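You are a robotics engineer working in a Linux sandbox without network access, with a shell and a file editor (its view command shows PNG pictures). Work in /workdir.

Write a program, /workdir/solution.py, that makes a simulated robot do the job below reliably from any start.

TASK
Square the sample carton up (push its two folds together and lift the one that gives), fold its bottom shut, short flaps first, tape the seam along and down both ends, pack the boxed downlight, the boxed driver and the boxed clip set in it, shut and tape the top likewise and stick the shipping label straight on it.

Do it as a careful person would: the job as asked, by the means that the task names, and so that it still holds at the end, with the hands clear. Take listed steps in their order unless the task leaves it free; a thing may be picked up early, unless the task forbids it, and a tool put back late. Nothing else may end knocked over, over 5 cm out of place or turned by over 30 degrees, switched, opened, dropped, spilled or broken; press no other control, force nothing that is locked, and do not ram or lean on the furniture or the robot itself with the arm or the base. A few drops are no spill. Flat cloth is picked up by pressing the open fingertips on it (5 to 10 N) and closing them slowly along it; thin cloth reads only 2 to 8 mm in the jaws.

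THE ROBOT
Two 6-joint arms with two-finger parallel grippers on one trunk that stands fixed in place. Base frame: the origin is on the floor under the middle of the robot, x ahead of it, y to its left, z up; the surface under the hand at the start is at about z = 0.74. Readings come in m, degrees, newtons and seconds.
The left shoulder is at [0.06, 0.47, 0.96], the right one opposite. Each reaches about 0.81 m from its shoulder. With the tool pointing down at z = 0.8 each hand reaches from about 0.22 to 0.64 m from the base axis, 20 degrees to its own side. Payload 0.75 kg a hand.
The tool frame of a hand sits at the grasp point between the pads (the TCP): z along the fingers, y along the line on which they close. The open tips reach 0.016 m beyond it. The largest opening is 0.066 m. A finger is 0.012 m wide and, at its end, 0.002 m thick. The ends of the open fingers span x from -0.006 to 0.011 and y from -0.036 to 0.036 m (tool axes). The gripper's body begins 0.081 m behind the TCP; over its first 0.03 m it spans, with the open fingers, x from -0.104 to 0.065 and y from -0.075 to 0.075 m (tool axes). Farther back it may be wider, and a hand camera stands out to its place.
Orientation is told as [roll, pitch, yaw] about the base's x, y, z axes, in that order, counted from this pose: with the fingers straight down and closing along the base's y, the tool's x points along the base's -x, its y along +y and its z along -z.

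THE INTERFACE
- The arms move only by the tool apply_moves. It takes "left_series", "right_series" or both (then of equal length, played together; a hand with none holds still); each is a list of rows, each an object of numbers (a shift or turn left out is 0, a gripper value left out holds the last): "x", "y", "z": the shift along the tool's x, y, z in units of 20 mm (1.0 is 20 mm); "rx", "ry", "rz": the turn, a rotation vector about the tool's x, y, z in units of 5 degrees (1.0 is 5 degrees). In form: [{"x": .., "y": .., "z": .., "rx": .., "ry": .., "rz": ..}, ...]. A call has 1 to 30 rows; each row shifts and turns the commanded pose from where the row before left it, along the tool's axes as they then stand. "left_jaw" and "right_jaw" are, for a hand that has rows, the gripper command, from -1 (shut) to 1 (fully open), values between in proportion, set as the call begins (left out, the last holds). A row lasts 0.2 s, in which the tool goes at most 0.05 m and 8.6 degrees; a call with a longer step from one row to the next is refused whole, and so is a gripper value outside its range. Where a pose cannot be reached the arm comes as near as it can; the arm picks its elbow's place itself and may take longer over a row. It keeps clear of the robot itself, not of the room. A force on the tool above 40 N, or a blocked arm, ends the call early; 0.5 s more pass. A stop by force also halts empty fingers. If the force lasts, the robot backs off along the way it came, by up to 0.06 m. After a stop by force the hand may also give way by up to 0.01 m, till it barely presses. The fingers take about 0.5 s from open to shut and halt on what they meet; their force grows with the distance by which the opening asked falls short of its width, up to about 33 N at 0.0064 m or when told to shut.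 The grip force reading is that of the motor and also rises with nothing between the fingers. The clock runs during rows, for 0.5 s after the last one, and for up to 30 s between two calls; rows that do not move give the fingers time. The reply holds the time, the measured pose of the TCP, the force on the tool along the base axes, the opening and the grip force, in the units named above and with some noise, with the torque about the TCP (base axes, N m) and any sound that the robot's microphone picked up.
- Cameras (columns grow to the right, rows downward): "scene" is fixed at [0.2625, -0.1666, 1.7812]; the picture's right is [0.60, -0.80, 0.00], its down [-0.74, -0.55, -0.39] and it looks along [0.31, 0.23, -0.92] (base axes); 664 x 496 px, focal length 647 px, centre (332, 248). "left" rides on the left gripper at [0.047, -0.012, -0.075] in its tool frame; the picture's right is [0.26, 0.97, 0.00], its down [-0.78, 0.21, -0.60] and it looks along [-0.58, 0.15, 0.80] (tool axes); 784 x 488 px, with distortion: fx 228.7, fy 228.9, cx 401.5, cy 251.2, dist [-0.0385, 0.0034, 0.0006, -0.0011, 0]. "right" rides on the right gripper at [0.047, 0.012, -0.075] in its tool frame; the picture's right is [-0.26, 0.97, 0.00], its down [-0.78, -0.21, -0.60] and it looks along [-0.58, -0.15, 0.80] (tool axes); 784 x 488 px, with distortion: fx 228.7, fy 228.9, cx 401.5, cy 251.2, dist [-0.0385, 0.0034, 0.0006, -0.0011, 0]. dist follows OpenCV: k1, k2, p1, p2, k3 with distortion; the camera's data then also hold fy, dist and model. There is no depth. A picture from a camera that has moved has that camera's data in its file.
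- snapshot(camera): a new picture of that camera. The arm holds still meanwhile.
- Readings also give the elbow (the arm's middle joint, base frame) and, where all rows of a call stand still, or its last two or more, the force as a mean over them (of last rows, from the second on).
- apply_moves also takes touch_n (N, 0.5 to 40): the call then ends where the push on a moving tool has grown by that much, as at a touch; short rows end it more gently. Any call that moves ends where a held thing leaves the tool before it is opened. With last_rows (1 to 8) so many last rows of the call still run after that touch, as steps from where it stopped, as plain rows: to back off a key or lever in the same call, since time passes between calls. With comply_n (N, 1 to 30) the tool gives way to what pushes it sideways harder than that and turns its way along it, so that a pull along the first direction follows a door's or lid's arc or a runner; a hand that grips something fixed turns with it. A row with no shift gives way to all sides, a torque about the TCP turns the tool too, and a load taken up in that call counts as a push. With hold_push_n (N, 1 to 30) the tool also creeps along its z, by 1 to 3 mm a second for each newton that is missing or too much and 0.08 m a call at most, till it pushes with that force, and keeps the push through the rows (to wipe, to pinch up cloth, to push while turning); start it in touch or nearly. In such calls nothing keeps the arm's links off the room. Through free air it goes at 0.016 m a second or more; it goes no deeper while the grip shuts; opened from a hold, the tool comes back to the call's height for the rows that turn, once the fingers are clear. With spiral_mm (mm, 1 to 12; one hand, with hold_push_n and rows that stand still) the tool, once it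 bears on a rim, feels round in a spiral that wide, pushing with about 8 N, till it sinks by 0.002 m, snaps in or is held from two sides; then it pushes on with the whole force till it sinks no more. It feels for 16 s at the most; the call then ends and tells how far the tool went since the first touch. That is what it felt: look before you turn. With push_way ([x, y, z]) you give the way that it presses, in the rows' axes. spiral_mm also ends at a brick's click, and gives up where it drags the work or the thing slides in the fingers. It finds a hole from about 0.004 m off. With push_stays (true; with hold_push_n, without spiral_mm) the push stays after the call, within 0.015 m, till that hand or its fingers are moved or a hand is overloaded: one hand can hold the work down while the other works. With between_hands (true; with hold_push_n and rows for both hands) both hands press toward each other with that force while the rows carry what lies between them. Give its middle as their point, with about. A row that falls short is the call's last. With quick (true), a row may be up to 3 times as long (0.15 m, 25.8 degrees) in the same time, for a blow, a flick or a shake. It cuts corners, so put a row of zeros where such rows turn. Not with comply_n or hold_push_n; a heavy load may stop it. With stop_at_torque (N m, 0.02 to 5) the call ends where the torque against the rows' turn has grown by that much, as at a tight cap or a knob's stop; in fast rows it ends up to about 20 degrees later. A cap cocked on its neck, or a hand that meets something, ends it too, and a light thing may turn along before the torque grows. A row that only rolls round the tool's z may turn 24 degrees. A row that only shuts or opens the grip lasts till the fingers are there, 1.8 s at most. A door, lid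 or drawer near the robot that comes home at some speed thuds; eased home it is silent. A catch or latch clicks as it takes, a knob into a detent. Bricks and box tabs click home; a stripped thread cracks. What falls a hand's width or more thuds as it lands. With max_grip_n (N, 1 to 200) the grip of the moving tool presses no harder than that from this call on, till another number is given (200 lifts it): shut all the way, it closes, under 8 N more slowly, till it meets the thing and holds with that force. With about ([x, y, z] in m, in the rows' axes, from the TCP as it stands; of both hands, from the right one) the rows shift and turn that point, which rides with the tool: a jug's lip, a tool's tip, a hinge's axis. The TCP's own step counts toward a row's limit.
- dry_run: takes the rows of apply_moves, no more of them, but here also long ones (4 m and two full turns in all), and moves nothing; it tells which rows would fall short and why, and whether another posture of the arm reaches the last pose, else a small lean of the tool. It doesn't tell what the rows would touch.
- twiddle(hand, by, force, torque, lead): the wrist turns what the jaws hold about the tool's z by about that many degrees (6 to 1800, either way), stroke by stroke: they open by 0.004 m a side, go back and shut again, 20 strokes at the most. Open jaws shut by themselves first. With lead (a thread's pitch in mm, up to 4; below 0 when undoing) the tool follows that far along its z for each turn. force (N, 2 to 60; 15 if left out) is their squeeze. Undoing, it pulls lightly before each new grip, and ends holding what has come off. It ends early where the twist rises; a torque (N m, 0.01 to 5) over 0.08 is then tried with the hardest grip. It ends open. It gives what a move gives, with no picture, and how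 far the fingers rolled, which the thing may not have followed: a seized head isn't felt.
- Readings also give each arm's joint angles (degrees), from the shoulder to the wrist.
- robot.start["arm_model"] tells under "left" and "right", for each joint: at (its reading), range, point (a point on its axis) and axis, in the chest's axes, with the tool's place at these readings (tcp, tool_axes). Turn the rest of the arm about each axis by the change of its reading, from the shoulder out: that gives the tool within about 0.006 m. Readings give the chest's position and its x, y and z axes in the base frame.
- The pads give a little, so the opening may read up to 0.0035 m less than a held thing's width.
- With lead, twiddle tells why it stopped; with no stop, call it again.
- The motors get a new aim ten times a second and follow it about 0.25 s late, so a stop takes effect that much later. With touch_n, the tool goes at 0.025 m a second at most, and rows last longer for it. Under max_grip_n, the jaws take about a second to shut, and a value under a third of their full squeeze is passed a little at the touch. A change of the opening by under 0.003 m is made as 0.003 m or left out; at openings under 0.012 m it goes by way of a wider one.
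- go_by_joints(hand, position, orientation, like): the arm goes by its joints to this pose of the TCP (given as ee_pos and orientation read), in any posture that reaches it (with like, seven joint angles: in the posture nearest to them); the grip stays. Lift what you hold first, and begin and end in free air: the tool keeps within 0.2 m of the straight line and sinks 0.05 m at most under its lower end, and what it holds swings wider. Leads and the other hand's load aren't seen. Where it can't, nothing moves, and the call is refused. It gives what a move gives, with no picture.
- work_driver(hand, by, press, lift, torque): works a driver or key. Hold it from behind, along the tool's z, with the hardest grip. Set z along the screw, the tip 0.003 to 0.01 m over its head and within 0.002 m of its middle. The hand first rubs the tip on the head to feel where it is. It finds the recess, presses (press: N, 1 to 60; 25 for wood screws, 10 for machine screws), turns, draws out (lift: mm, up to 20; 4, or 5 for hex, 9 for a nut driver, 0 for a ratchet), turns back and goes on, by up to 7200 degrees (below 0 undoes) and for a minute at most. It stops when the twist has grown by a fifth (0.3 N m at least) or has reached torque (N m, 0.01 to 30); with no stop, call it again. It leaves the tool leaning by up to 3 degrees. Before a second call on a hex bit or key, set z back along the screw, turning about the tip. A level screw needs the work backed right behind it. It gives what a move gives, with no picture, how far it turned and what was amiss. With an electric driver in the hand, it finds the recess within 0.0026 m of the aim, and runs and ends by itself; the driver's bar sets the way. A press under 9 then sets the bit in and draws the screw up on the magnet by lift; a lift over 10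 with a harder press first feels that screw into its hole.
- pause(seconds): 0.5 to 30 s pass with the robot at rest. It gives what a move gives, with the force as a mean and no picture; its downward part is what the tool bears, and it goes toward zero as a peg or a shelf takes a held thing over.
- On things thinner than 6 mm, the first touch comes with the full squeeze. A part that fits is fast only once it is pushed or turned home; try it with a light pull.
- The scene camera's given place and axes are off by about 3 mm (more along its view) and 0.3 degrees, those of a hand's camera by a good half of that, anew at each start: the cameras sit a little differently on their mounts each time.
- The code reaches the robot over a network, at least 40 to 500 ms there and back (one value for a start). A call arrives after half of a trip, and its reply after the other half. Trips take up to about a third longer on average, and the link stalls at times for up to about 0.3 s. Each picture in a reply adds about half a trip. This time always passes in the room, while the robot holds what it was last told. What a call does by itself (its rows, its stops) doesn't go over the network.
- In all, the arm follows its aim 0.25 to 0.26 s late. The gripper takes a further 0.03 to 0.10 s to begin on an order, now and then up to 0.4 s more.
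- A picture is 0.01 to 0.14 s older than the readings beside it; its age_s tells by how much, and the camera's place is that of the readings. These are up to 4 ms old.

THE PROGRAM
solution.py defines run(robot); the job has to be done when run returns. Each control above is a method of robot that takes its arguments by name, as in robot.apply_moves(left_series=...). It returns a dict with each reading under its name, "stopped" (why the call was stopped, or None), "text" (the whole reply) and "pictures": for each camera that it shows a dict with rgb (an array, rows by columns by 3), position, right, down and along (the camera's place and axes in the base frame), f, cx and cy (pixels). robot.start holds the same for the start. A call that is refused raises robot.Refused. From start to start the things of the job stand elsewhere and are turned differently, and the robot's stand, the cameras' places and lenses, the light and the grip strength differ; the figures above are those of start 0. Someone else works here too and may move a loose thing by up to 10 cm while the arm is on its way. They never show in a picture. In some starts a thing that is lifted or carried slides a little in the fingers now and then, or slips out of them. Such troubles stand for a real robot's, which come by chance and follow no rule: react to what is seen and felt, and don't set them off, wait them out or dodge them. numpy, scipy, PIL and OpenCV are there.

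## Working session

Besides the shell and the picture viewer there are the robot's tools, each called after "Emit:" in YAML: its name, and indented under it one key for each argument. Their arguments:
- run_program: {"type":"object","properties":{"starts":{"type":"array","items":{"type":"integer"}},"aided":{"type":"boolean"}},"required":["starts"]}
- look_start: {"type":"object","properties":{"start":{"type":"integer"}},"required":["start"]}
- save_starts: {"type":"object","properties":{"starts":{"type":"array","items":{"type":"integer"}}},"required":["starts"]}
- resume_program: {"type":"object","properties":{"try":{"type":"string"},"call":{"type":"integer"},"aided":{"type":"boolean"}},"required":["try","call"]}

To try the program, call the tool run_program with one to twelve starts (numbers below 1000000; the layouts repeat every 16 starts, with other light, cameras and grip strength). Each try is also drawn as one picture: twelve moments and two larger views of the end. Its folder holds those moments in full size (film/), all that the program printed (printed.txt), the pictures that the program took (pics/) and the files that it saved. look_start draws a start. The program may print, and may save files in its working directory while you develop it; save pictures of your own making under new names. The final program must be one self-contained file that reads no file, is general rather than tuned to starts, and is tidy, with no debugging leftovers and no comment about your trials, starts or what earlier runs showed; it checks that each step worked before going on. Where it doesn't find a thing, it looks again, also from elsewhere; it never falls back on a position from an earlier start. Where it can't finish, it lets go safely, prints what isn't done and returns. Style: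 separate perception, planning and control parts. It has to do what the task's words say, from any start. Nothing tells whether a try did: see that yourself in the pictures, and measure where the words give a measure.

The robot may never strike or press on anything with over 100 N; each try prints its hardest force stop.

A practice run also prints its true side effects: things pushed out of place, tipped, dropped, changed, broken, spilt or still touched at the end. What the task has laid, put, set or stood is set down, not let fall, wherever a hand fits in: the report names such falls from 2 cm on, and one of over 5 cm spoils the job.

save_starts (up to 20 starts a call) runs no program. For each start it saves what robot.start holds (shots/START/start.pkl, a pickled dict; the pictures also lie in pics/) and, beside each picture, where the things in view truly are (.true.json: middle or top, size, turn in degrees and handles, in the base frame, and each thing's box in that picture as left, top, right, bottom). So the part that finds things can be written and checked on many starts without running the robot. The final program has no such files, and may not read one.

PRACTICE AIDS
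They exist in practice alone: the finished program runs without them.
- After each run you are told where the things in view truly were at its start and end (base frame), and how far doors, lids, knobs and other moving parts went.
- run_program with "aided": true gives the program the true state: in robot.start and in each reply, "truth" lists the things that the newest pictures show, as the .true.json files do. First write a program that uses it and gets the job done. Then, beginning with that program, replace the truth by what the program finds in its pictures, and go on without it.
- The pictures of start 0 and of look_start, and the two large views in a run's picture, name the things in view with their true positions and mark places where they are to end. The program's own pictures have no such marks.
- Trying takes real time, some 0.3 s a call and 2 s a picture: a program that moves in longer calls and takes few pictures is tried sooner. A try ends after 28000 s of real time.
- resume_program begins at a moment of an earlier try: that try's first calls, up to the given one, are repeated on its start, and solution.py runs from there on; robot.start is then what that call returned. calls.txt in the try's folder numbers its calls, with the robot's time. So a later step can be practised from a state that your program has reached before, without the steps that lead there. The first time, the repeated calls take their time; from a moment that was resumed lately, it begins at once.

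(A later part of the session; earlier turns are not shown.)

```bash
cd /workdir; sed -n 303,338p dev/src/60_job.py; cat dev/src/46_plan_flaps.py dev/src/44_plan_carton.py
```

```text
    def shut_bottom(self):
        self.fold_short_flaps(156)
        self.see_upright_carton(replace(self.carton, upper=np.array([99.0, 99, 0, 0])))
        self.drag_carton(self.work, SEAM)
        self.fold_long_flaps()

    def fold_top_short_flaps(self):
        self.park("left")
        self.see_upright_carton(self.carton)
        self.drag_carton(self.work, 90)
        self.fold_short_flaps(126)
        self.see_upright_carton(replace(self.carton, upper=np.array([75.0, 75, 0, 0])))
        self.drag_carton(self.work, SEAM)

    def fold_short_flaps(self, most):
        """Folds the short flaps well past shut and keeps them so for a while, that they stay down."""
        rig = self.rig
        near, fold, away = ({hand: [self.carton.frame @ tips for tips in plan_short_flap(hand, most)[k]]
                             for hand in HANDS} for k in range(3))
        for hand in HANDS:
            self.approach(hand, near[hand] + fold[hand], 0.0)
        rig.move(**near, settle=True)
        rig.move(**fold, speed=0.04)
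        DEV.peek(self, "shorts")  #dev
        rig.wait(50)
        rig.move(**away, speed=0.08)
        self.park(*HANDS)

    def drag_carton(self, place, yaw):
        """Pinches a long flap and draws the upright carton over the table."""
        rig, start = self.rig, self.carton.frame
        goal = standing(*place, start.origin[2], yaw)
        path = first_good((plan_drag(start, goal, *pinch) for pinch in PINCHES), self.right.best_spare, 8.0)
        self.approach("right", path, 0.04)
        rig.move(right=path[1:2], speed=0.08, settle=True)
        rig.grip("right", 0.0)


# ======================================================================================
# Planning: the flaps. All frames are given in the upright carton's own frame.
# ======================================================================================

FLAP_SPRING = (0.2, 0.2, 0.4, 0.4)


def on_flap(flap, angle, axes, reach, along=0.0, gap=0.0):
    """Fingertips on the outer face of an upper flap, this far from its crease; in touch they bear its spring."""
    middle, out, _, height = Carton(Frame()).walls()[flap]
    way, face = Z * cos(angle) - out * sin(angle), out * cos(angle) + Z * sin(angle)
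    force = 0.0 if gap else FLAP_SPRING[flap] * np.interp(angle, (0, 10, 50, 90), (0.2, 1, 1, 0.8)) / reach
    return Frame(middle + Z * height + reach * way + (BOARD + 0.002 + gap) * face + along * cross(Z, out), axes, -force * face)


def plan_short_flap(hand, most):
    """A hand's paths to its short flap, to fold it this far, and away. It leans clear of the far long flap."""
    s = SIDE[hand]

    def tips(angle, gap=0.0):
        axes = turn(X, -20) @ turn(Y, s * np.interp(angle, (0, 130), (55, 0))) @ turn(Z, -90) @ DOWN
        return on_flap(HANDS.index(hand), angle, axes, 0.05, -s * 0.035, gap)

    near = [tips(0, 0.04).shifted(0.09 * Z), tips(0, 0.02)]
    away = [tips(angle, 0.001) for angle in np.arange(most - 10, 65, -10)] + [tips(70, 0.09)]
    return near, [tips(angle) for angle in np.r_[np.arange(0, most, 10), most]], away


PINCHES = ((-0.025, -20), (0.0, -10), (0.0, 0), (0.0, 10), (0.025, 20))


def plan_drag(start, goal, along, lean):
    """The right fingertips' path down round the long flap on the +y side, to the goal with it, and up."""
    pinch = Frame([along, (WIDTH + BOARD) / 2, LONG_HINGE + FLAP - 0.036], turn(Y, lean) @ DOWN)
    course = [start.blend(goal, share) @ pinch for share in np.linspace(0, 1, 9)]
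    return [course[0].shifted(0.065 * Z)] + course + [course[-1].shifted(0.065 * Z)]


SEAM_HOLD, HOLD_AT = leaning(0, 35, 180), 0.04


def on_near_flap(angle, gap=0.0):
    """The shut right fingertips on the long flap on the +y side."""
    return on_flap(2, angle, leaning(98, 35, -SEAM), (WIDTH - WIDEST) / 2, 0.033 - HOLD_AT, gap)


def on_far_flap(angle, raised=45.0, gap=0.0, reach=(WIDTH - WIDEST) / 2):
    """The open left hand on the other long flap. It pushes with its outer finger, and is rolled to raise
    the inner one, which passes over the flap's edge and ends on the right hand's flap."""
    finger = on_flap(3, angle, turn(X, raised) @ SEAM_HOLD, reach, HOLD_AT, gap)
    return (finger @ Frame(-WIDEST / 2 * Y)).pushing(finger.push)


def way_to_flap(on, angle=0):
    return [on(angle, gap=0.03).shifted(0.09 * Z), on(angle, gap=0.015)]


def plan_long_flaps():
    """Pairs of frames in which the hands fold both long flaps at once, so that their pushes cancel."""
    return [(on_far_flap(angle, np.interp(angle, (40, 90), (45, 0))), on_near_flap(angle)) for angle in range(0, 91, 10)]


def plan_long_flaps_in_turn():
    """The left hand's path that shuts its half folded flap, and pairs of frames in which it then
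    holds the carton down by that flap while the right hand folds the other."""
    first = [on_far_flap(angle, 50, reach=np.interp(angle, (35, 90), (0.072, 0.052))) for angle in range(30, 91, 10)]
    stages = [(60, angle) for angle in range(0, 91, 10)] + [(0, 90)]
    return first, [(on_far_flap(90, raised).pushing(-14 * Z), on_near_flap(angle)) for raised, angle in stages]


def wedging(z):
    """The open right fingers in the gap between the short flaps, which they take down with them."""
    return Frame([0.0, -0.002, SHORT_HINGE + z], turn(X, -np.interp(z, (0.04, 0.12), (10, 22))) @ turn(Z, -90) @ DOWN)


def pinching_far_flap(angle, back=0.0):
    """The left fingertips round the end of their long flap, out of the right hand's way."""
    crease = Frame([0.0, -WIDTH / 2, LONG_HINGE], turn(X, -angle))
    return crease @ Frame([0.098, -BOARD / 2, 0.064], turn(Y, 44) @ turn(Z, 180) @ DOWN) @ Frame(-back * Z)


def holding_seam(force):
    """The open left fingertips on both shut flaps."""
    return Frame([HOLD_AT, 0, LID + 0.003], SEAM_HOLD, -force * Z)


# ======================================================================================
# Planning: squaring the carton up and turning it over
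# ======================================================================================

SEAM = 152.0
OVERBENT = 135.0
STRADDLE = 0.05


def at_fold(y, z, lean, push=(0, 0)):
    """Fingertips in a lying carton's ground frame, leaning to the right, pushing along y and z."""
    return Frame([0, y, z], turn(X, lean) @ DOWN, [0, *push])


def raised_fold(corner):
    """The y and z of the crease that rises as the carton opens."""
    return -LENGTH / 2 - WIDTH * cos(corner), BOARD + WIDTH * sin(corner)


def beside_fold(corner, force):
    """The shut right fingertips beside the rising fold, which bears on the finger's flank."""
    y, z = raised_fold(corner)
    depth, lean = np.interp(corner, (20, 40, 60, 80), (0.002, 0.006, 0.011, 0.014)), np.interp(corner, (20, 60), (8, 0))
    y -= BOARD * sin(corner) + 0.002 + depth * math.tan(math.radians(20 - lean))
    return at_fold(y, z + BOARD - depth, lean, (force, 0))


def astride_fold(corner, clear, push=(0, 0)):
    """The open right fingertips astride the raised fold: one on the end wall, one this far above the top."""
    y, z = raised_fold(corner)
    lean = min(45, 90 - corner / 2)
    drop = STRADDLE * sin(lean) - BOARD - clear
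    inward = min(drop - 1.4 * BOARD, (drop * cos(corner) - BOARD) / sin(corner))
    return at_fold(y + inward + STRADDLE / 2 * cos(lean), z - drop + STRADDLE / 2 * sin(lean), lean, push)


def stopper(corner, force, gap=0.0):
    """The left fingertips planted on the table at the fold that stays down, leaning away from the rising wall."""
    return at_fold(LENGTH / 2 + 0.004 + gap, 0.001, np.interp(corner, (30, 70), (-29, -43)), (-force, -4))


def plan_opening():
    """Both hands' paths, in the ground frame, that push the folds together and lift the one that gives."""
    left, right = LENGTH / 2 + 0.003, -LENGTH / 2 - WIDTH - 0.003
    near = [(at_fold(left + 0.012, z, -29), at_fold(right - 0.012, z, 8)) for z in (0.16, 0.02)]
    near.append((at_fold(left + 0.008, 0.005, -29), at_fold(right - 0.008, 0.006, 8)))
    lift = [(at_fold(left, 0.003, -29, (-1, 0)), at_fold(right, 0.005, 8, (1, 0))),
            (stopper(0, 3), at_fold(right, 0.005, 8, (3, 0))),
            (stopper(0, 8), at_fold(right, 0.005, 8, (8, 0))),
            (stopper(0, 11), at_fold(right + 0.002, 0.04, 8, (11, 1))),
            (stopper(0, 23), at_fold(right + 0.002, 0.04, 8, (23, 2)))]
    lift += [(stopper(corner, force), beside_fold(corner, force))
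             for corner, force in ((20, 18), (30, 12), (40, 9), (50, 8), (60, 7), (70, 6), (82, 4))]
    lower = [(stopper(corner, 1), beside_fold(corner, 0)) for corner in (70, 60, 50, 40, 30, 20)]
    return near, lift, lower + [(at_fold(left + 0.02, z, -29), at_fold(right - 0.005, z + 0.06, 8)) for z in (0.01, 0.12)]


def plan_straddling(corner):
    """Both hands' paths that take the half open carton by its raised fold and bring it up to square."""
    aside = astride_fold(corner, 0.013).shifted(-0.045 * Y)
    near = [(stopper(corner, 0, 0.012).pushing().shifted(Z * up), aside.shifted(Z * rise))
            for up, rise in ((0.2, 0.12), (0.006, 0.0))]
    lift = [(stopper(corner, 0, 0.002), astride_fold(corner, 0.013))]
    return near, lift + [(stopper(c, 3), astride_fold(c, 0.008, (3.5, 1))) for c in np.linspace(corner + 3, 87, 7)]


def plan_overbend():
    """The right hand's path that bends the carton past square, and the one that lets it come back.

    It presses down while it pushes, so that the table holds the carton once the left hand has left.
    """
    there = [astride_fold(corner, 0, push) for corner, push in (
        (95, (3, -13)), (103, (2, -11)), (111, (1, -9)), (119, (1, -8)), (127, (1, -7)), (OVERBENT, (3, -11)))]
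    back = [astride_fold(corner, 0, (0, -1)) for corner in (127, 119, 111, 103, 95)]
    away = astride_fold(84, 0.012)
    return there, back + [away, away.shifted(0.03 * (Z - Y)), away.shifted(0.12 * Z - 0.05 * Y)]


@dataclass
class Tumble:
    """Turning the carton over between two hands that press on opposite walls.

    The grips are given in a level frame whose y runs along the axis, toward the left hand. The left
    hand's open fingers turn the carton; the right hand's shut ones are a pivot.
    """
    start: Frame
    end: Frame
    span: float
    angle: float
    rolls: tuple
    lift: float
    force: float
    pivot_lean: float = 0.0

    def pose(self, hand, where, share, lean, gap=0.0, force=0.0):
        s = SIDE[hand]
        roll = self.rolls[0] + share * self.angle if hand == "left" else self.rolls[1]
        lean = lean if hand == "left" else max(lean, self.pivot_lean)
        axes = turn(X, s * lean) @ turn(Y, roll) @ axes_along(-s * Y, -Z)
        return where @ Frame(s * (self.span / 2 + gap) * Y, axes, -s * force * Y)

    def paths(self, hand):
        """The way in, the squeeze, the turn in the air, and the way out."""
        high = [frame.shifted(Z * (self.lift - frame.origin[2])) for frame in (self.start, self.end)]
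        way_in = [self.pose(hand, self.start.shifted(Z * (1.06 - self.start.origin[2])), 0, 7, 0.07),
                  self.pose(hand, self.start, 0, 7, 0.04), self.pose(hand, self.start, 0, 7, 0.012)]
        squeeze = [self.pose(hand, self.start, 0, 7, 0, force) for force in (0.0, self.force)]
        turning = [self.pose(hand, high[0].blend(high[1], share), share, 0, 0, self.force)
                   for share in np.linspace(0, 1, 13)]
        turning += [self.pose(hand, self.end.shifted(Z * up), 1, 7, 0, self.force) for up in (0.012, 0.0)]
        way_out = [self.pose(hand, self.end, 1, 7, gap) for gap in (0.0, 0.04)]
        way_out.append(self.pose(hand, self.end.shifted(Z * (1.06 - self.end.origin[2])), 1, 7, 0.09))
        return way_in, squeeze, turning, way_out


def plan_standing_up(carton, work):
    """The lying carton's near end goes up. The hands press on its end walls, a little above their middle."""
    above = 0.04
    start = standing(*carton.frame.at(above * Y), carton.frame.yaw - 90)
    end = standing(work[0] + above, work[1], TABLE + LONG_HINGE + FLAP, 0)
    return Tumble(start, end, LENGTH + 2 * BOARD, 90, (-90, 15), TABLE + 0.2, 13.0)


def plan_flip(carton, goal):
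    """The carton is turned upside down about its width. The hands press near its centre of gravity."""
    start = standing(*carton.frame.at(-0.015 * Z), carton.frame.yaw - 180)
    end = standing(*goal.frame.at(0.015 * Z), goal.frame.yaw - 180)
    return Tumble(start, end, WIDTH + 2 * BOARD, 180, (-180, 0), TABLE + 0.215, 9.0, 14.0)
```

```bash
cd /workdir; cat dev/src/20_shapes.py dev/src/40_planning.py; cat solution.py
```

```text
# ======================================================================================
# The robot's shape
# ======================================================================================

HANDS = ("left", "right")
SIDE = {"left": 1.0, "right": -1.0}
DOWN = np.diag([-1.0, 1.0, -1.0])
UPPER_ARM, FOREARM, WRIST_TO_TCP = np.array([0.0595, 0.0, 0.3]), 0.3, 0.2
JOINT_RANGES = np.array([[-175, 175], [-104, 70], [24, 178], [-175, 175], [-105, 126], [-175, 175]], float)
WIDEST = 0.066
FINGERTIP = Frame([0.0, 0.0, 0.015])


def leaning(toward, lean, yaw=0.0):
    """The axes of a hand that points down, is turned by the yaw, and leans its body toward a bearing."""
    return turn(level(toward + 90), lean) @ turn(Z, yaw) @ DOWN


def shoulder(hand):
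    return np.array([0.06, 0.47 * SIDE[hand], 0.96])


class Posture:
    """Where an arm's parts are at given joint angles."""

    def __init__(self, hand, joints):
        s = SIDE[hand]
        waist = turn(Z, -s * joints[0])
        forearm = waist @ turn(Y, joints[1] + joints[2])
        rolled = forearm @ turn(Z, -s * joints[3])
        axes = rolled @ turn(Y, joints[4]) @ turn(Z, -s * joints[5])
        self.shoulder = shoulder(hand)
        self.elbow = self.shoulder + waist @ turn(Y, joints[1]) @ UPPER_ARM
        self.wrist = self.elbow + FOREARM * forearm[:, 2]
        self.tcp = Frame(self.wrist + WRIST_TO_TCP * axes[:, 2], axes)
        self.hinges = np.array([-s * Z, waist[:, 1], waist[:, 1], -s * forearm[:, 2], rolled[:, 1], -s * axes[:, 2]])

    def jacobian(self, point):
        """How a point of the hand shifts and turns for a radian of each joint."""
        pivots = np.array([self.shoulder] * 2 + [self.elbow] + [self.wrist] * 3)
        return np.vstack([np.cross(self.hinges, point - pivots).T, self.hinges.T])


def joint_solutions(hand, tcp):
    """The joint angles that give this pose, one set for each way of bending the wrist."""
    s, upper = SIDE[hand], norm(UPPER_ARM)
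    wrist = tcp.at([0, 0, -WRIST_TO_TCP]) - shoulder(hand)
    span = norm(wrist)
    if not 0.05 < span < upper + FOREARM:
        return []
    crook = math.degrees(math.atan2(UPPER_ARM[0], UPPER_ARM[2]))
    lift = math.degrees(math.atan2(norm(wrist[:2]), wrist[2])
                        - math.acos((upper ** 2 + span ** 2 - FOREARM ** 2) / (2 * upper * span))) - crook
    bend = 180 + crook - math.degrees(math.acos((upper ** 2 + FOREARM ** 2 - span ** 2) / (2 * upper * FOREARM)))
    m = (turn(Z, bearing(wrist)) @ turn(Y, lift + bend)).T @ tcp.axes
    nod, roll, last = math.degrees(math.acos(np.clip(m[2, 2], -1, 1))), bearing(m[:, 2]), bearing([-m[2, 0], m[2, 1]])
    return [np.array([-s * bearing(wrist), lift, bend, wrap(flip - s * roll), sign * nod, wrap(flip - s * last)])
            for flip, sign in ((0, 1), (180, -1))]


def joint_margin(joints):
    return float(min((joints - JOINT_RANGES[:, 0]).min(), (JOINT_RANGES[:, 1] - joints).min()))


def hand_solids(opening):
    """The hand in its tool frame: fingers, rail, body, cameras and wrist."""
    blocks = [block([-0.027, -0.077, -0.103], [0.027, 0.077, -0.078]),
              block([-0.043, -0.02, -0.14], [0.01, 0.02, -0.1]),
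              block([-0.12, -0.028, -0.143], [-0.06, 0.028, -0.1]),
              block([0.04, -0.025, -0.098], [0.064, 0.025, -0.076]),
              block([-0.04, -0.04, -0.23], [0.04, 0.04, -0.14])]
    for side, (low, high, wide, thick) in itertools.product(
            (-1, 1), ((0.005, 0.015, 0.007, 0.005), (-0.01, 0.005, 0.011, 0.01),
                      (-0.03, -0.01, 0.018, 0.017), (-0.078, -0.03, 0.028, 0.027))):
        blocks.append(([0, side * (opening + thick) / 2, (low + high) / 2], np.eye(3),
                       [wide, thick / 2, (high - low) / 2]))
    return Solids(blocks)


def arm_solids(hand, joints, opening):
    posture = Posture(hand, joints)
    links = [((a + b) / 2, axes_along(b - a, posture.hinges[1]), [thick, thick, norm(b - a) / 2])
             for a, b, thick in ((posture.shoulder, posture.elbow, 0.045), (posture.elbow, posture.wrist, 0.035))]
    return hand_solids(opening).placed(posture.tcp) + Solids(links)


# ======================================================================================
# The things' shapes
# ======================================================================================

LENGTH, WIDTH, BOARD, FLAP, FLAP_INSET = 0.24, 0.17, 0.0035, 0.086, 0.003
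SHORT_HINGE, LONG_HINGE = 0.047, 0.0505
LID = LONG_HINGE + BOARD
SHORT, LONG = slice(0, 2), slice(2, 4)


@dataclass
class Carton:
    """The carton about its middle: x along its length, y along its width, z toward its upper end.

    Flaps are counted +x, -x (short) and +y, -y (long); each has an angle from 0 (in line with its
    wall) to 90 (shut). The corner angle is 90 when the carton is square and near 0 when it is flat.
    """
    frame: Frame
    corner: float = 90.0
    upper: np.ndarray = field(default_factory=lambda: np.zeros(4))
    lower: np.ndarray = field(default_factory=lambda: np.zeros(4))

    @property
    def ground(self):
        """For a carton that lies: the frame under the middle of its lowest wall, y along its length."""
        middle = self.frame.at(self.walls()[3][0])
        return standing(*middle[:2], TABLE, self.frame.yaw - 90)

    def walls(self):
        """For each wall: the middle of its inner face, its outward normal, length and half height."""
        slant = np.array([-cos(self.corner), sin(self.corner), 0.0])
        end = cross(slant, Z)
        return [(X * LENGTH / 2, end, WIDTH, SHORT_HINGE), (-X * LENGTH / 2, -end, WIDTH, SHORT_HINGE),
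                (slant * WIDTH / 2, Y, LENGTH, LONG_HINGE), (-slant * WIDTH / 2, -Y, LENGTH, LONG_HINGE)]

    def solids(self):
        blocks = []
        for (middle, out, length, height), upper, lower in zip(self.walls(), self.upper, self.lower):
            along = cross(Z, out)
            blocks.append((middle + out * BOARD / 2, np.column_stack([out, along, Z]),
                           [BOARD / 2, length / 2, LONG_HINGE]))
            for up, angle in ((Z, upper), (-Z, lower)):
                way, face = up * cos(angle) - out * sin(angle), out * cos(angle) + up * sin(angle)
                blocks.append((middle + up * height + way * FLAP / 2 + face * BOARD / 2,
                               np.column_stack([face, along, way]), [BOARD / 2, length / 2 - FLAP_INSET, FLAP / 2]))
        return Solids(blocks).placed(self.frame)


def lying_carton(x, y, yaw, corner):
    """The carton on a long wall, with that wall's middle at x, y and the length along the yaw."""
    axes = np.column_stack([level(yaw), Z, cross(level(yaw), Z)])
    middle = Frame([x, y, TABLE + BOARD], axes).at(np.array([-cos(corner), sin(corner), 0]) * WIDTH / 2)
    return Carton(Frame(middle, axes), corner)


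def flat_carton(x, y, yaw):
    """The carton as it comes, folded flat, with its middle at x, y."""
    return lying_carton(*(np.array([x, y]) + level(yaw)[:2] * WIDTH / 2), yaw, 2.0)


def upright_carton(x, y, yaw, corner=90.0, upper=(0, 0, 0, 0), closed_below=False):
    """The carton on end: on the edges of its lower flaps, or on these flaps shut."""
    height = TABLE + (LID if closed_below else LONG_HINGE + FLAP)
    return Carton(standing(x, y, height, yaw), corner, np.array(upper, float), np.full(4, 90.0 * closed_below))


BOX_SIZES = {"downlight": (0.165, 0.055, 0.042), "driver": (0.12, 0.046, 0.032), "clip set": (0.075, 0.05, 0.03)}


@dataclass
class Box:
    """A box about its middle, x along its length; its size is given as it lies."""
    frame: Frame
    size: np.ndarray

    @property
    def floor(self):
        return self.frame.origin[2] - self.size[2] / 2

    def solids(self):
        return Solids([(self.frame.origin, self.frame.axes, self.size / 2)])


def lying_box(size, x, y, yaw, floor=TABLE):
    return Box(standing(x, y, floor + size[2] / 2, yaw), np.array(size))


# The tape gun about the middle of its bulk: x from handle to roller, y toward the roll, z across the tape.
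GUN_HALF_WIDTH = 0.029
GUN_GRIP = Frame([-0.05, -0.0162, -0.008], turn(Z, 180) @ DOWN)
ROLLER, ROLLER_RADIUS = np.array([0.1425, -0.0515, 0.0]), 0.011
ROLL, ROLL_RADIUS, HUB_RADIUS, TAPE_HALF = (0.0365, 0.0102), 0.053, 0.036, 0.025
GUN_HANDLE = Solids([block([-0.152, -0.0264, -0.0147], [-0.024, -0.006, 0.0147])])
GUN_HUBS = [Solids(disc(*ROLL, HUB_RADIUS, z - 0.0005, z + 0.0005, 12)) for z in (TAPE_HALF, -TAPE_HALF)]
GUN_ROLL = Solids(disc(*ROLL, ROLL_RADIUS, -TAPE_HALF, TAPE_HALF, 12))
GUN_TAPE = GUN_ROLL + Solids(disc(*ROLLER[:2], ROLLER_RADIUS, -TAPE_HALF, TAPE_HALF, 4) + [
    ([0.114, -0.0002, 0.0], turn(Z, -50.2), [0.0576, 0.0003, TAPE_HALF])])
GUN_BULK = GUN_HANDLE + GUN_ROLL + Solids([block([-0.03, -0.03, -0.029], [0.09, 0.01, 0.025]),
                                           block([0.09, -0.063, -0.029], [0.154, -0.015, 0.027])])


def hanging(slip):
    """The gun against where it would be if ideally held, after a shift and a turn about the grip."""
    return Frame(GUN_GRIP.origin).nudged(slip) @ Frame(-GUN_GRIP.origin)


def lying_gun(x, y, yaw, over=False):
    return Frame([x, y, TABLE + GUN_HALF_WIDTH], turn(Z, yaw) @ turn(X, 180 * over))


# The label about its middle, x pointing along it toward its feeder.
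THIRD, LABEL_HALF = 0.038, np.array([0.057, 0.038, 0.0002])
LABEL = Solids([block(-LABEL_HALF, LABEL_HALF)])
FEEDER_HEIGHT = 0.075
FEEDER = Solids([block([-0.034, -0.06, -FEEDER_HEIGHT], [0.086, 0.06, 0.0])])


def drooping_label(held, droops):
    """The label as it hangs from its first third, which is given by the frame at its inner end."""
    second = held @ Frame(axes=turn(Y, droops[0]))
    thirds = (held @ Frame(-THIRD * X), second, second @ Frame(THIRD * X, turn(Y, droops[1])))
    return Solids((third.at(X * THIRD / 2), third.axes, LABEL_HALF * [1 / 3, 1, 1]) for third in thirds)


# The leaflet about the middle of its foot; it leans back along x.
LEAFLET_HALF = 0.21
LEAFLET = Solids([block([0.0, -LEAFLET_HALF, 0.0], [0.05, LEAFLET_HALF, 0.32])]).placed(Frame(axes=turn(Y, 33)))


# ======================================================================================
# Planning: paths and postures
# ======================================================================================

PARKED = np.array([-7.0, -21.0, 100.0, 0.0, 101.0, -7.0])
CAMERA_PLACE = np.array([0.047, 0.0, -0.075])


def densify(paths, step, swing=6.0):
    """Paths of equally many frames, cut alike into short steps. Their first frames are left out."""
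    dense = [[] for _ in paths]
    for legs in zip(*(zip(path, path[1:]) for path in paths)):
        count = 1
        for a, b in legs:
            offset = a.offset_to(b)
            count = max(count, math.ceil(max(norm(offset[:3]) / step, norm(offset[3:]) / swing,
                                             norm(b.push - a.push) / 3, norm(b.twist - a.twist) / 0.2) - 1e-6))
        for frames, (a, b) in zip(dense, legs):
            frames += [a.blend(b, k / count) for k in range(1, count + 1)]
    return dense


def trace(hand, joints, tcps, margin=1.0):
    """The joint angles with which an arm follows closely spaced poses without a leap."""
    course = []
    for tcp in tcps:
        steps = [wrap(solution - joints) for solution in joint_solutions(hand, tcp)]
        if not steps:
            raise OutOfReach(f"the {hand} arm is too short to reach {np.round(tcp.origin, 2)}")
        step = min(steps, key=norm)
        joints = joints + step
        if joint_margin(joints) < margin or np.abs(step).max() > 60:
            raise OutOfReach(f"the {hand} arm's joints cannot follow at {np.round(tcp.origin, 2)}: {joints.round()}")
        course.append(joints)
    return course


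def first_good(options, merit, enough):
    """The first option with enough merit, or else the best."""
    rated = []
    for option in options:
        rated.append((merit(option), option))
        if rated[-1][0] >= enough:
            break
    return max(rated, key=lambda pair: pair[0])[1]


def peering(eye, target, side):
    """The fingertip's frame with which the hand's camera, standing out to one side, sees the target."""
    axes = axes_along(np.asarray(target) - eye, level(side)) @ turn(Y, 12)
    return Frame(eye - axes @ CAMERA_PLACE, axes) @ FINGERTIP


def calibration_tour(hand, target):
    """Poses that look at the target from many sides and with many turns of the wrist."""
    s = SIDE[hand]
    y = max(s * target[1], -0.06)
    stops = [(0.30, 0.42, 1.08, 30), (0.44, 0.34, 1.05, 75), (0.44, 0.12, 1.10, 110), (0.28, 0.10, 1.09, 60),
             (0.22, 0.26, 1.06, 0), (0.34, 0.13, 1.08, -30), (0.48, 0.30, 1.09, -75), (0.30, 0.18, 1.12, -130),
             (0.40, 0.44, 1.08, -110)]
    return [peering(np.array([x, s * (y + aside), z]), target, 180 + s * roll) for x, aside, z, roll in stops]
import sys; sys.path.insert(0,'/workdir/dev')
import harness
from prog import *
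def f(job,dev,mark):
    job.fold_short_flaps(156)
    job.see_upright_carton(replace(job.carton, upper=np.array([99.0, 99, 0, 0])))
    job.drag_carton(job.work, SEAM); mark('longs')
    frame=job.carton.frame; fold = placed(frame, plan_long_flaps())
    job.come_to_flap("left", way_to_flap(on_far_flap), fold["left"])
    job.come_to_flap("right", way_to_flap(on_near_flap), fold["right"])
    for k in range(6):
        job.rig.move(**{h:fold[h][k:k+1] for h in HANDS},speed=0.03); dev.peek(job,str(k*10)); job.rig.look('left')
def run(robot): harness.run(robot,extra=f,skip=True)
```

```bash
cd /workdir; cat dev/src/42_plan_room.py dev/src/47_plan_tape.py dev/src/48_plan_packing.py
```

```text
# ======================================================================================
# Planning: room on the table, and grips on the boxes
# ======================================================================================

OPEN_HAND = hand_solids(WIDEST).skin(0.015)
SLAB = Solids([block([-0.2, -0.7, 0.0], [0.17, 0.7, 0.835])])


@dataclass
class Scene:
    """What is known of the table and of the things beside the carton."""
    front: float
    left: float
    leaflet: Frame
    label: Frame
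    gun: Frame
    boxes: dict

    def fixtures(self):
        return SLAB + LEAFLET.placed(self.leaflet) + (FEEDER + LABEL).placed(self.label)

    def obstacles(self, but=None):
        solids = self.fixtures() if but == "gun" else self.fixtures() + GUN_BULK.placed(self.gun)
        for name, box in self.boxes.items():
            if name != but:
                solids = solids + box.solids()
        return solids


def choose_work_place(scene):
    """Where both arms can work on the upright carton, clear of the table's edge and of the way to the label."""
    return np.array([max(0.385, scene.front + 0.13), np.clip(scene.label.at(-0.15 * X)[1] + 0.165, -0.04, 0.02)])


def choose_flat_place(scene, work):
    """Where the flat carton is to lie, with room for a hand between its right fold and the tape gun."""
    gun = GUN_BULK.placed(scene.gun)
    for y in np.arange(-0.09, 0.1, 0.01):
        place = np.array([work[0], y, 90.0])
        skin = flat_carton(*place).solids().skin(0.04)
        fold = np.array([[work[0], y - (LENGTH + WIDTH) / 2, TABLE + 0.03]])
        if gun.distance(fold)[0] > 0.065 and (gun + scene.fixtures()).distance(skin).min() > 0.015:
            break
    return place


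def plan_slide(scene, start, goal):
    """Places (x, y, yaw) by way of which the flat carton slides to its goal and touches the least."""
    obstacles, body = scene.obstacles(), flat_carton(0, 0, 0).solids().skin(0.04)

    def course(aside, turned):
        via = np.r_[(start[:2] + goal[:2]) / 2 + aside, start[2] + turned * (goal[2] - start[2])]
        return [a + (b - a) * share for a, b in ((start, via), (via, goal)) for share in np.linspace(0.2, 1, 5)]

    def merit(choice):
        room = [obstacles.distance(standing(*p[:2], 0, p[2]).at(body)).min() for p in course(*choice)]
        return np.minimum(room, 0.015).sum() - 0.02 * norm(choice[0]) - 0.001 * abs(choice[1] - 0.5)

    asides = [np.array(aside) for aside in itertools.product((0, -0.03), (0, 0.03, 0.06))]
    return course(*max(itertools.product(asides, (0.5, 0.0, 1.0)), key=merit))


def choose_packing_place(scene):
    """Where the left hand reaches all of the open carton's floor."""
    return np.array([max(0.36, scene.front + 0.09), 0.03])


def work_zone(scene, flat_places):
    """The space low over the table that the carton and the left hand need."""
    work, packing = choose_work_place(scene), choose_packing_place(scene)
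    blocks = disc(*work, 0.19, TABLE, TABLE + 0.1)
    blocks += [(np.r_[place[:2], TABLE], turn(Z, place[2]), [0.215, 0.145, 0.1]) for place in flat_places]
    for (x, y), wide, far in ((packing, 0.15, 0.13), (packing, 0.04, 0.26), (flat_places[-1][:2], 0.05, 0.35)):
        blocks.append(block([x - wide, y, TABLE], [x + wide, y + far, TABLE + 0.1]))
    blocks.append((np.r_[work, TABLE] + 0.15 * level(SEAM - 90), turn(Z, SEAM - 90), [0.15, 0.045, 0.1]))
    return Solids(blocks)


def box_grip(size, back, pitch=0.0, roll=0.0, skew=0.0, along=0.0):
    """A frame for the fingertips in a box's own frame. The hand leans toward +x by the pitch."""
    axes = turn(Z, skew) @ turn(X, roll) @ turn(Y, pitch) @ turn(Z, 180 * back) @ DOWN
    height = max(size[2] - 0.024, 0.005 + WIDEST / 2 * abs(sin(roll)) + 0.007 * abs(sin(pitch)))
    centred = -math.tan(math.radians(roll)) * (height - size[2] * 0.65)
    return Frame([along * size[0] - 0.008 * sin(pitch), centred, height - size[2] / 2], axes)


def grip_choices(size):
    """Grips on a box that leave the open fingers some room, the plainest first."""
    choices = itertools.product((False, True), (0, 15, -15, 30, -30, 42, -42), (0, 10, -10, 20, -20),
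                                (0, 12, -12, 24, -24), (0, 0.15, -0.15, 0.3, -0.3))
    for back, pitch, roll, skew, along in sorted(choices, key=lambda c: np.abs(c[1:]) @ [1, 3, 2, 150]):
        span = (size[1] * cos(roll) + 0.014 * abs(sin(skew))) / cos(skew) + (size[2] - 0.01) * abs(sin(roll))
        if span < WIDEST - 0.004:
            yield box_grip(size, back, pitch, roll, skew, along)


def hover_over(tips):
    return tips.shifted(0.035 * Z - 0.05 * tips.axes[:, 2])


def within_reach(hand, tips, margin=3.0):
    """Whether the hand can put its fingertips there with its wrist bent the usual way."""
    solutions = joint_solutions(hand, tips @ FINGERTIP.inverse())
    return bool(solutions) and joint_margin(solutions[0]) > margin and solutions[0][4] > 10


def can_work_at(hand, tips, obstacles):
    """Whether the open hand can come down to these fingertips without touching anything else."""
    if not (within_reach(hand, tips) and within_reach(hand, hover_over(tips))):
        return False
    skin = (tips @ FINGERTIP.inverse()).at(OPEN_HAND)
    return skin[:, 2].min() > TABLE + 0.001 and obstacles.distance(skin).min() > 0.005


def storage_places(scene, name, zone):
    """Handy places for a box outside the work zone with room for fingers beside it, the nearest first."""
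    box, obstacles = scene.boxes[name], scene.obstacles(but=name)
    spots = itertools.product(np.arange(0.24, 0.62, 0.02), np.arange(0.22, 0.47, 0.02), (0, 150, 120, 90, 30))
    for x, y, yaw in sorted(spots, key=lambda s: norm(box.frame.origin[:2] - s[:2]) + 0.0005 * abs(wrap(s[2], 180))):
        spot = lying_box(box.size, x, y, box.frame.yaw + wrap(yaw - box.frame.yaw, 180))
        skin = spot.solids().skin(0.03)
        if (skin[:, 0].min() > scene.front + 0.015 and skin[:, 1].max() < scene.left - 0.012
                and zone.distance(skin).min() > 0.008 and obstacles.distance(skin).min() > 0.03
                and is_handy(scene, name, spot)):
            yield spot


def plan_transfer(hand, box, spots, obstacles):
    """A grip with which the hand can take the box, and the first of the spots where it can then set it."""
    grips = (grip for grip in grip_choices(box.size) if can_work_at(hand, box.frame @ grip, obstacles))
    grips = list(itertools.islice(grips, 6))
    for spot in itertools.islice(spots, 40) if grips else ():
        for grip in grips:
            end = spot.frame @ aligned(grip)
            if can_work_at(hand, end, obstacles) and can_carry(hand, carrying(hand, hover_over(box.frame @ grip), hover_over(end))):
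                return grip, spot
    return None


def aligned(grip):
    """A grip as it is once the jaws have closed and have turned the box square to themselves."""
    across = grip.axes[:, 1] * math.copysign(1, grip.axes[1, 1])
    return Frame(grip.origin * [1, 0, 1], spin(np.degrees(cross(across, Y))) @ grip.axes)


def plan_drawing_in(box, obstacles):
    """For a box too far off to grip: one finger of the open left hand on its top, and where to draw it."""
    toward = unit((shoulder("left") - box.frame.origin) * [1, 1, 0])
    for lean, back in itertools.product((10, 15, 20, 25), (0, 180)):
        axes = turn(Z, bearing(toward) - 90) @ turn(X, -lean) @ turn(Z, back) @ DOWN
        finger = box.frame.at(Z * box.size[2] / 2)
        tips = Frame(finger + WIDEST / 2 * (toward * cos(lean) - Z * sin(lean)), axes, -7 * Z)
        if can_work_at("left", tips, obstacles):
            return tips, 0.07 * toward
    return None


def carrying(hand, start, end):
    """A straight path for the fingertips, on which the hand turns the way round that its joints allow."""
    ends = [joint_solutions(hand, tips @ FINGERTIP.inverse()) for tips in (start, end)]
    if not all(ends):
        return [start, end]
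    return [Frame(start.blend(end, share).origin, Posture(hand, ends[0][0] + share * (ends[1][0] - ends[0][0])).tcp.axes)
            for share in np.linspace(0, 1, 5)]


def can_carry(hand, path, margin=3.0):
    """Whether the fingertips can follow a path without running a joint into its stop."""
    path = [tips @ FINGERTIP.inverse() for tips in path]
    try:
        trace(hand, joint_solutions(hand, path[0])[0], densify([path], 0.05, 12)[0], margin)
    except OutOfReach:
        return False
    return True


# ======================================================================================
# Planning: the tape gun. While it is held, the right arm's tool is the gun's frame moved to its roller.
# ======================================================================================

GUN_WEIGHT, GUN_BALANCE = 4.5, np.array([0.02, -0.01, 0.0])
GUN_NOSE = np.array([0.147, -0.058, -GUN_HALF_WIDTH])
GUN_LEANS, GUN_SWEEPS = ((7, 7), (10, 7), (13, 7), (13, 3), (16, 0)), (-20, -35, -50, -65)


@dataclass
class GunLift:
    """How the lying gun is taken up and laid back.

    The hand leans sideways to keep the forearm off its stop, and pitches to allow for the gun's sag. The gun
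    rolls up from its side with its nose near the table, and sweeps round meanwhile to spare the wrist.
    """
    gun: Frame
    lean: float
    pitch: float
    sweep: float

    def grip(self, up=0.0):
        tilt = turn(X, self.lean + 50 * up) @ turn(Y, self.pitch - 50 * up)
        return self.gun @ GUN_GRIP.shifted(up * Z).turned(tilt) @ FINGERTIP

    @property
    def hang(self):
        """How the gun hangs in the hand as it is gripped."""
        return np.r_[ZERO, rotvec((turn(X, self.lean) @ turn(Y, self.pitch)).T)]

    def rollers(self):
        def rolled(share, up):
            axes = turn(Z, self.sweep * share) @ self.gun.axes @ turn(Y, 28 * share) @ turn(X, 58 * share)
            return Frame(self.gun.at(GUN_NOSE) + up * Z, axes) @ Frame(ROLLER - GUN_NOSE)

        return [rolled(k / 10, min(0.01, 0.005 * k)) for k in range(11)] + [rolled(1.2, 0.05), rolled(1.45, 0.15)]

    def taking(self):
        """The fingertips' path down to the handle and up with the gun."""
        fingers = gun_as_tool(self.hang, 90).inverse() @ FINGERTIP
        return [self.grip(0.13), self.grip(0.06)] + [roller @ fingers for roller in self.rollers()]

    def laying(self, hang):
        """The fingertips' path that lays the gun back. It has slid in the jaws, but squares itself as it rolls."""
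        held, lying = gun_as_tool(hang), gun_as_tool(self.hang + hang * [1, 0, 0, 0, 0, 0], 90)
        return [roller.shifted(0.002 * Z) @ held.blend(lying, done).inverse() @ FINGERTIP
                for roller, done in zip(self.rollers()[::-1], np.r_[0, 0, np.linspace(0, 1, 11)])]


def gun_as_tool(hang, most=(10, 9, 30)):
    """The roller as the hand's tool. The wrist can make good only so much of each turn of the gun in the jaws."""
    roller = GUN_GRIP.inverse() @ hanging(hang) @ Frame(ROLLER)
    return Frame(roller.origin, GUN_GRIP.axes.T @ spin(np.clip(hang[3:], np.negative(most), most)))


def rolling(x, z, slope, push=(0, 0)):
    """The roller in the carton's frame, z above the shut flaps. The handle rises toward +x with the slope."""
    return Frame([x, 0, LID + z], turn(Z, 180) @ turn(Y, slope) @ np.column_stack([X, Z, -Y]), [push[0], 0, push[1]])


def pried(roller, angle):
    """The aim for a roller that the hand presses on by turning the gun about the grip."""
    grip = Frame(GUN_GRIP.origin - ROLLER)
    return (roller @ grip @ Frame(axes=turn(Z, angle)) @ grip.inverse()).pushing(roller.push)


END = LENGTH / 2 + BOARD
WALL_SLOPES = {-1: 110.0, 1: 35.0}
WALL_STOPS = {-1: (-0.042, -0.023, -0.003), 1: (-0.008, -0.027, -0.048)}
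# How far the roller wanders sideways at the first, second and third press, as the handle shifts in the jaws.
WALL_DRIFTS = {-1: (-0.009, -0.004, -0.004), 1: (0.0, 0.0, 0.0)}


def on_wall(end, z, pry=0.0, force=0.0, gap=0.0):
    """The roller on the wall at one end (-1 or 1) of the seam."""
    return pried(rolling(end * (END + ROLLER_RADIUS + gap), z, WALL_SLOPES[end], (-end * force, 0)), end * pry)


def on_top(x, force=0.0, gap=0.0, slope=80.0):
    """The roller on the seam. At this slope it lies right under the grip, so the push does not pry."""
    return rolling(x, ROLLER_RADIUS + gap, slope, (0, -force))


def plan_leaving_seam():
    """Up from the far wall and back over the carton. The gun leans, so that the wrist stays bent."""
    return [rolling(x, 0.06, slope).shifted(y * Y).turned(turn(X, lean))
            for x, y, slope, lean in ((END + 0.04, 0, 50, -20), (0.0, 0.08, 75, -20), (-0.08, 0.16, 70, 0))]


def holding_aside(force=0.0, up=0.0):
    """The open left fingertips on the far flap, leaning out of the gun's way."""
    return Frame([0.03, -0.064, LID + 0.003 + up], leaning(-90, 30, 270), -force * Z)


# ======================================================================================
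# Planning: packing. The hand is nearly as wide as the carton, so it leans to keep its body in the middle.
# ======================================================================================

BERTHS = {"downlight": (0.0, -0.036, -20), "driver": (-0.045, 0.02, 9), "clip set": (0.063, 0.022, 10)}


def carton_floor(carton):
    return standing(*carton.frame.origin[:2], TABLE + 2 * BOARD, wrap(carton.frame.yaw, 180))


def berth(carton, name, turned=0):
    """The frame of a box as it is set down on the carton's floor, tilted with the hand."""
    x, y, tilt = BERTHS[name]
    _, width, height = BOX_SIZES[name]
    return carton_floor(carton) @ Frame([x, y, (width * abs(sin(tilt)) + height * cos(tilt)) / 2],
                                        turn(X, tilt) @ turn(Z, turned))


def over_carton(tips):
    return tips.shifted(Z * (TABLE + 0.235 - tips.origin[2]))


def plan_way_in(carton, tips):
    """From over the rim down to fingertips near the floor. The hand's body passes the flaps in the middle."""
    floor = carton_floor(carton)
    aside = floor.axes[:, 1] * floor.local(tips.at([0, 0, -0.105]))[1]
    high = over_carton(tips.shifted(-aside))
    return [high.turned(turn(floor.axes[:, 0], -10 * (tips.axes[:, 2] @ floor.axes[:, 1] > 0))),
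            tips.shifted(0.125 * Z - aside), tips.shifted(0.055 * Z), tips]


def plan_packing(box, name, carton, obstacles, margin=3.0):
    """The grip on a box, and its turn in the carton, that leave the left hand the most room in there."""
    floor, skin = carton_floor(carton), hand_solids(box.size[1] + 0.008).skin(0.015)

    def room(choice):
        body = floor.local((berth(carton, name, choice[1]) @ choice[0] @ FINGERTIP.inverse()).at(skin))
        return min(LENGTH / 2 - np.abs(body[body[:, 2] < 0.195, 0]).max(), 0.016)

    choices = [(box_grip(box.size, back, pitch, along=along), turned)
               for along in (0, 0.12, -0.12) for pitch in (0, 7, -7, 14, -14, 21, -21, 28, -28)
               for back in (False, True) for turned in (0, 180)]
    for grip, turned in sorted(choices, key=lambda choice: -round(room(choice), 3)):
        start, way_in = box.frame @ grip, plan_way_in(carton, berth(carton, name, turned) @ grip)
        if (room((grip, turned)) > 0.009 and can_work_at("left", start, obstacles) and can_carry(
                "left", [hover_over(start)] + carrying("left", over_carton(hover_over(start)), way_in[0]) + way_in, margin)):
            return grip, turned
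    return None


def is_handy(scene, name, box):
    """Whether the left hand will be able to pack a box from where it lies."""
    carton = upright_carton(*choose_packing_place(scene), 180, closed_below=True)
    return plan_packing(box, name, carton, scene.obstacles(but=name) + carton.solids(), 7.0) is not None


def plan_shoving(carton, tips):
    """After the downlight is set down at these fingertips: the shut ones come down beside it, and push it
    to the wall, which makes room for the other boxes."""
    floor = carton_floor(carton)
    tips = floor.inverse() @ tips
    return [floor @ Frame([tips.origin[0], y, z], turn(X, tilt - BERTHS["downlight"][2]) @ tips.axes)
            for y, z, tilt in ((-0.02, 0.07, -12), (0.014, 0.06, 5), (0.014, 0.012, 5), (-0.026, 0.012, -16),
                               (-0.015, 0.014, -10))]
```

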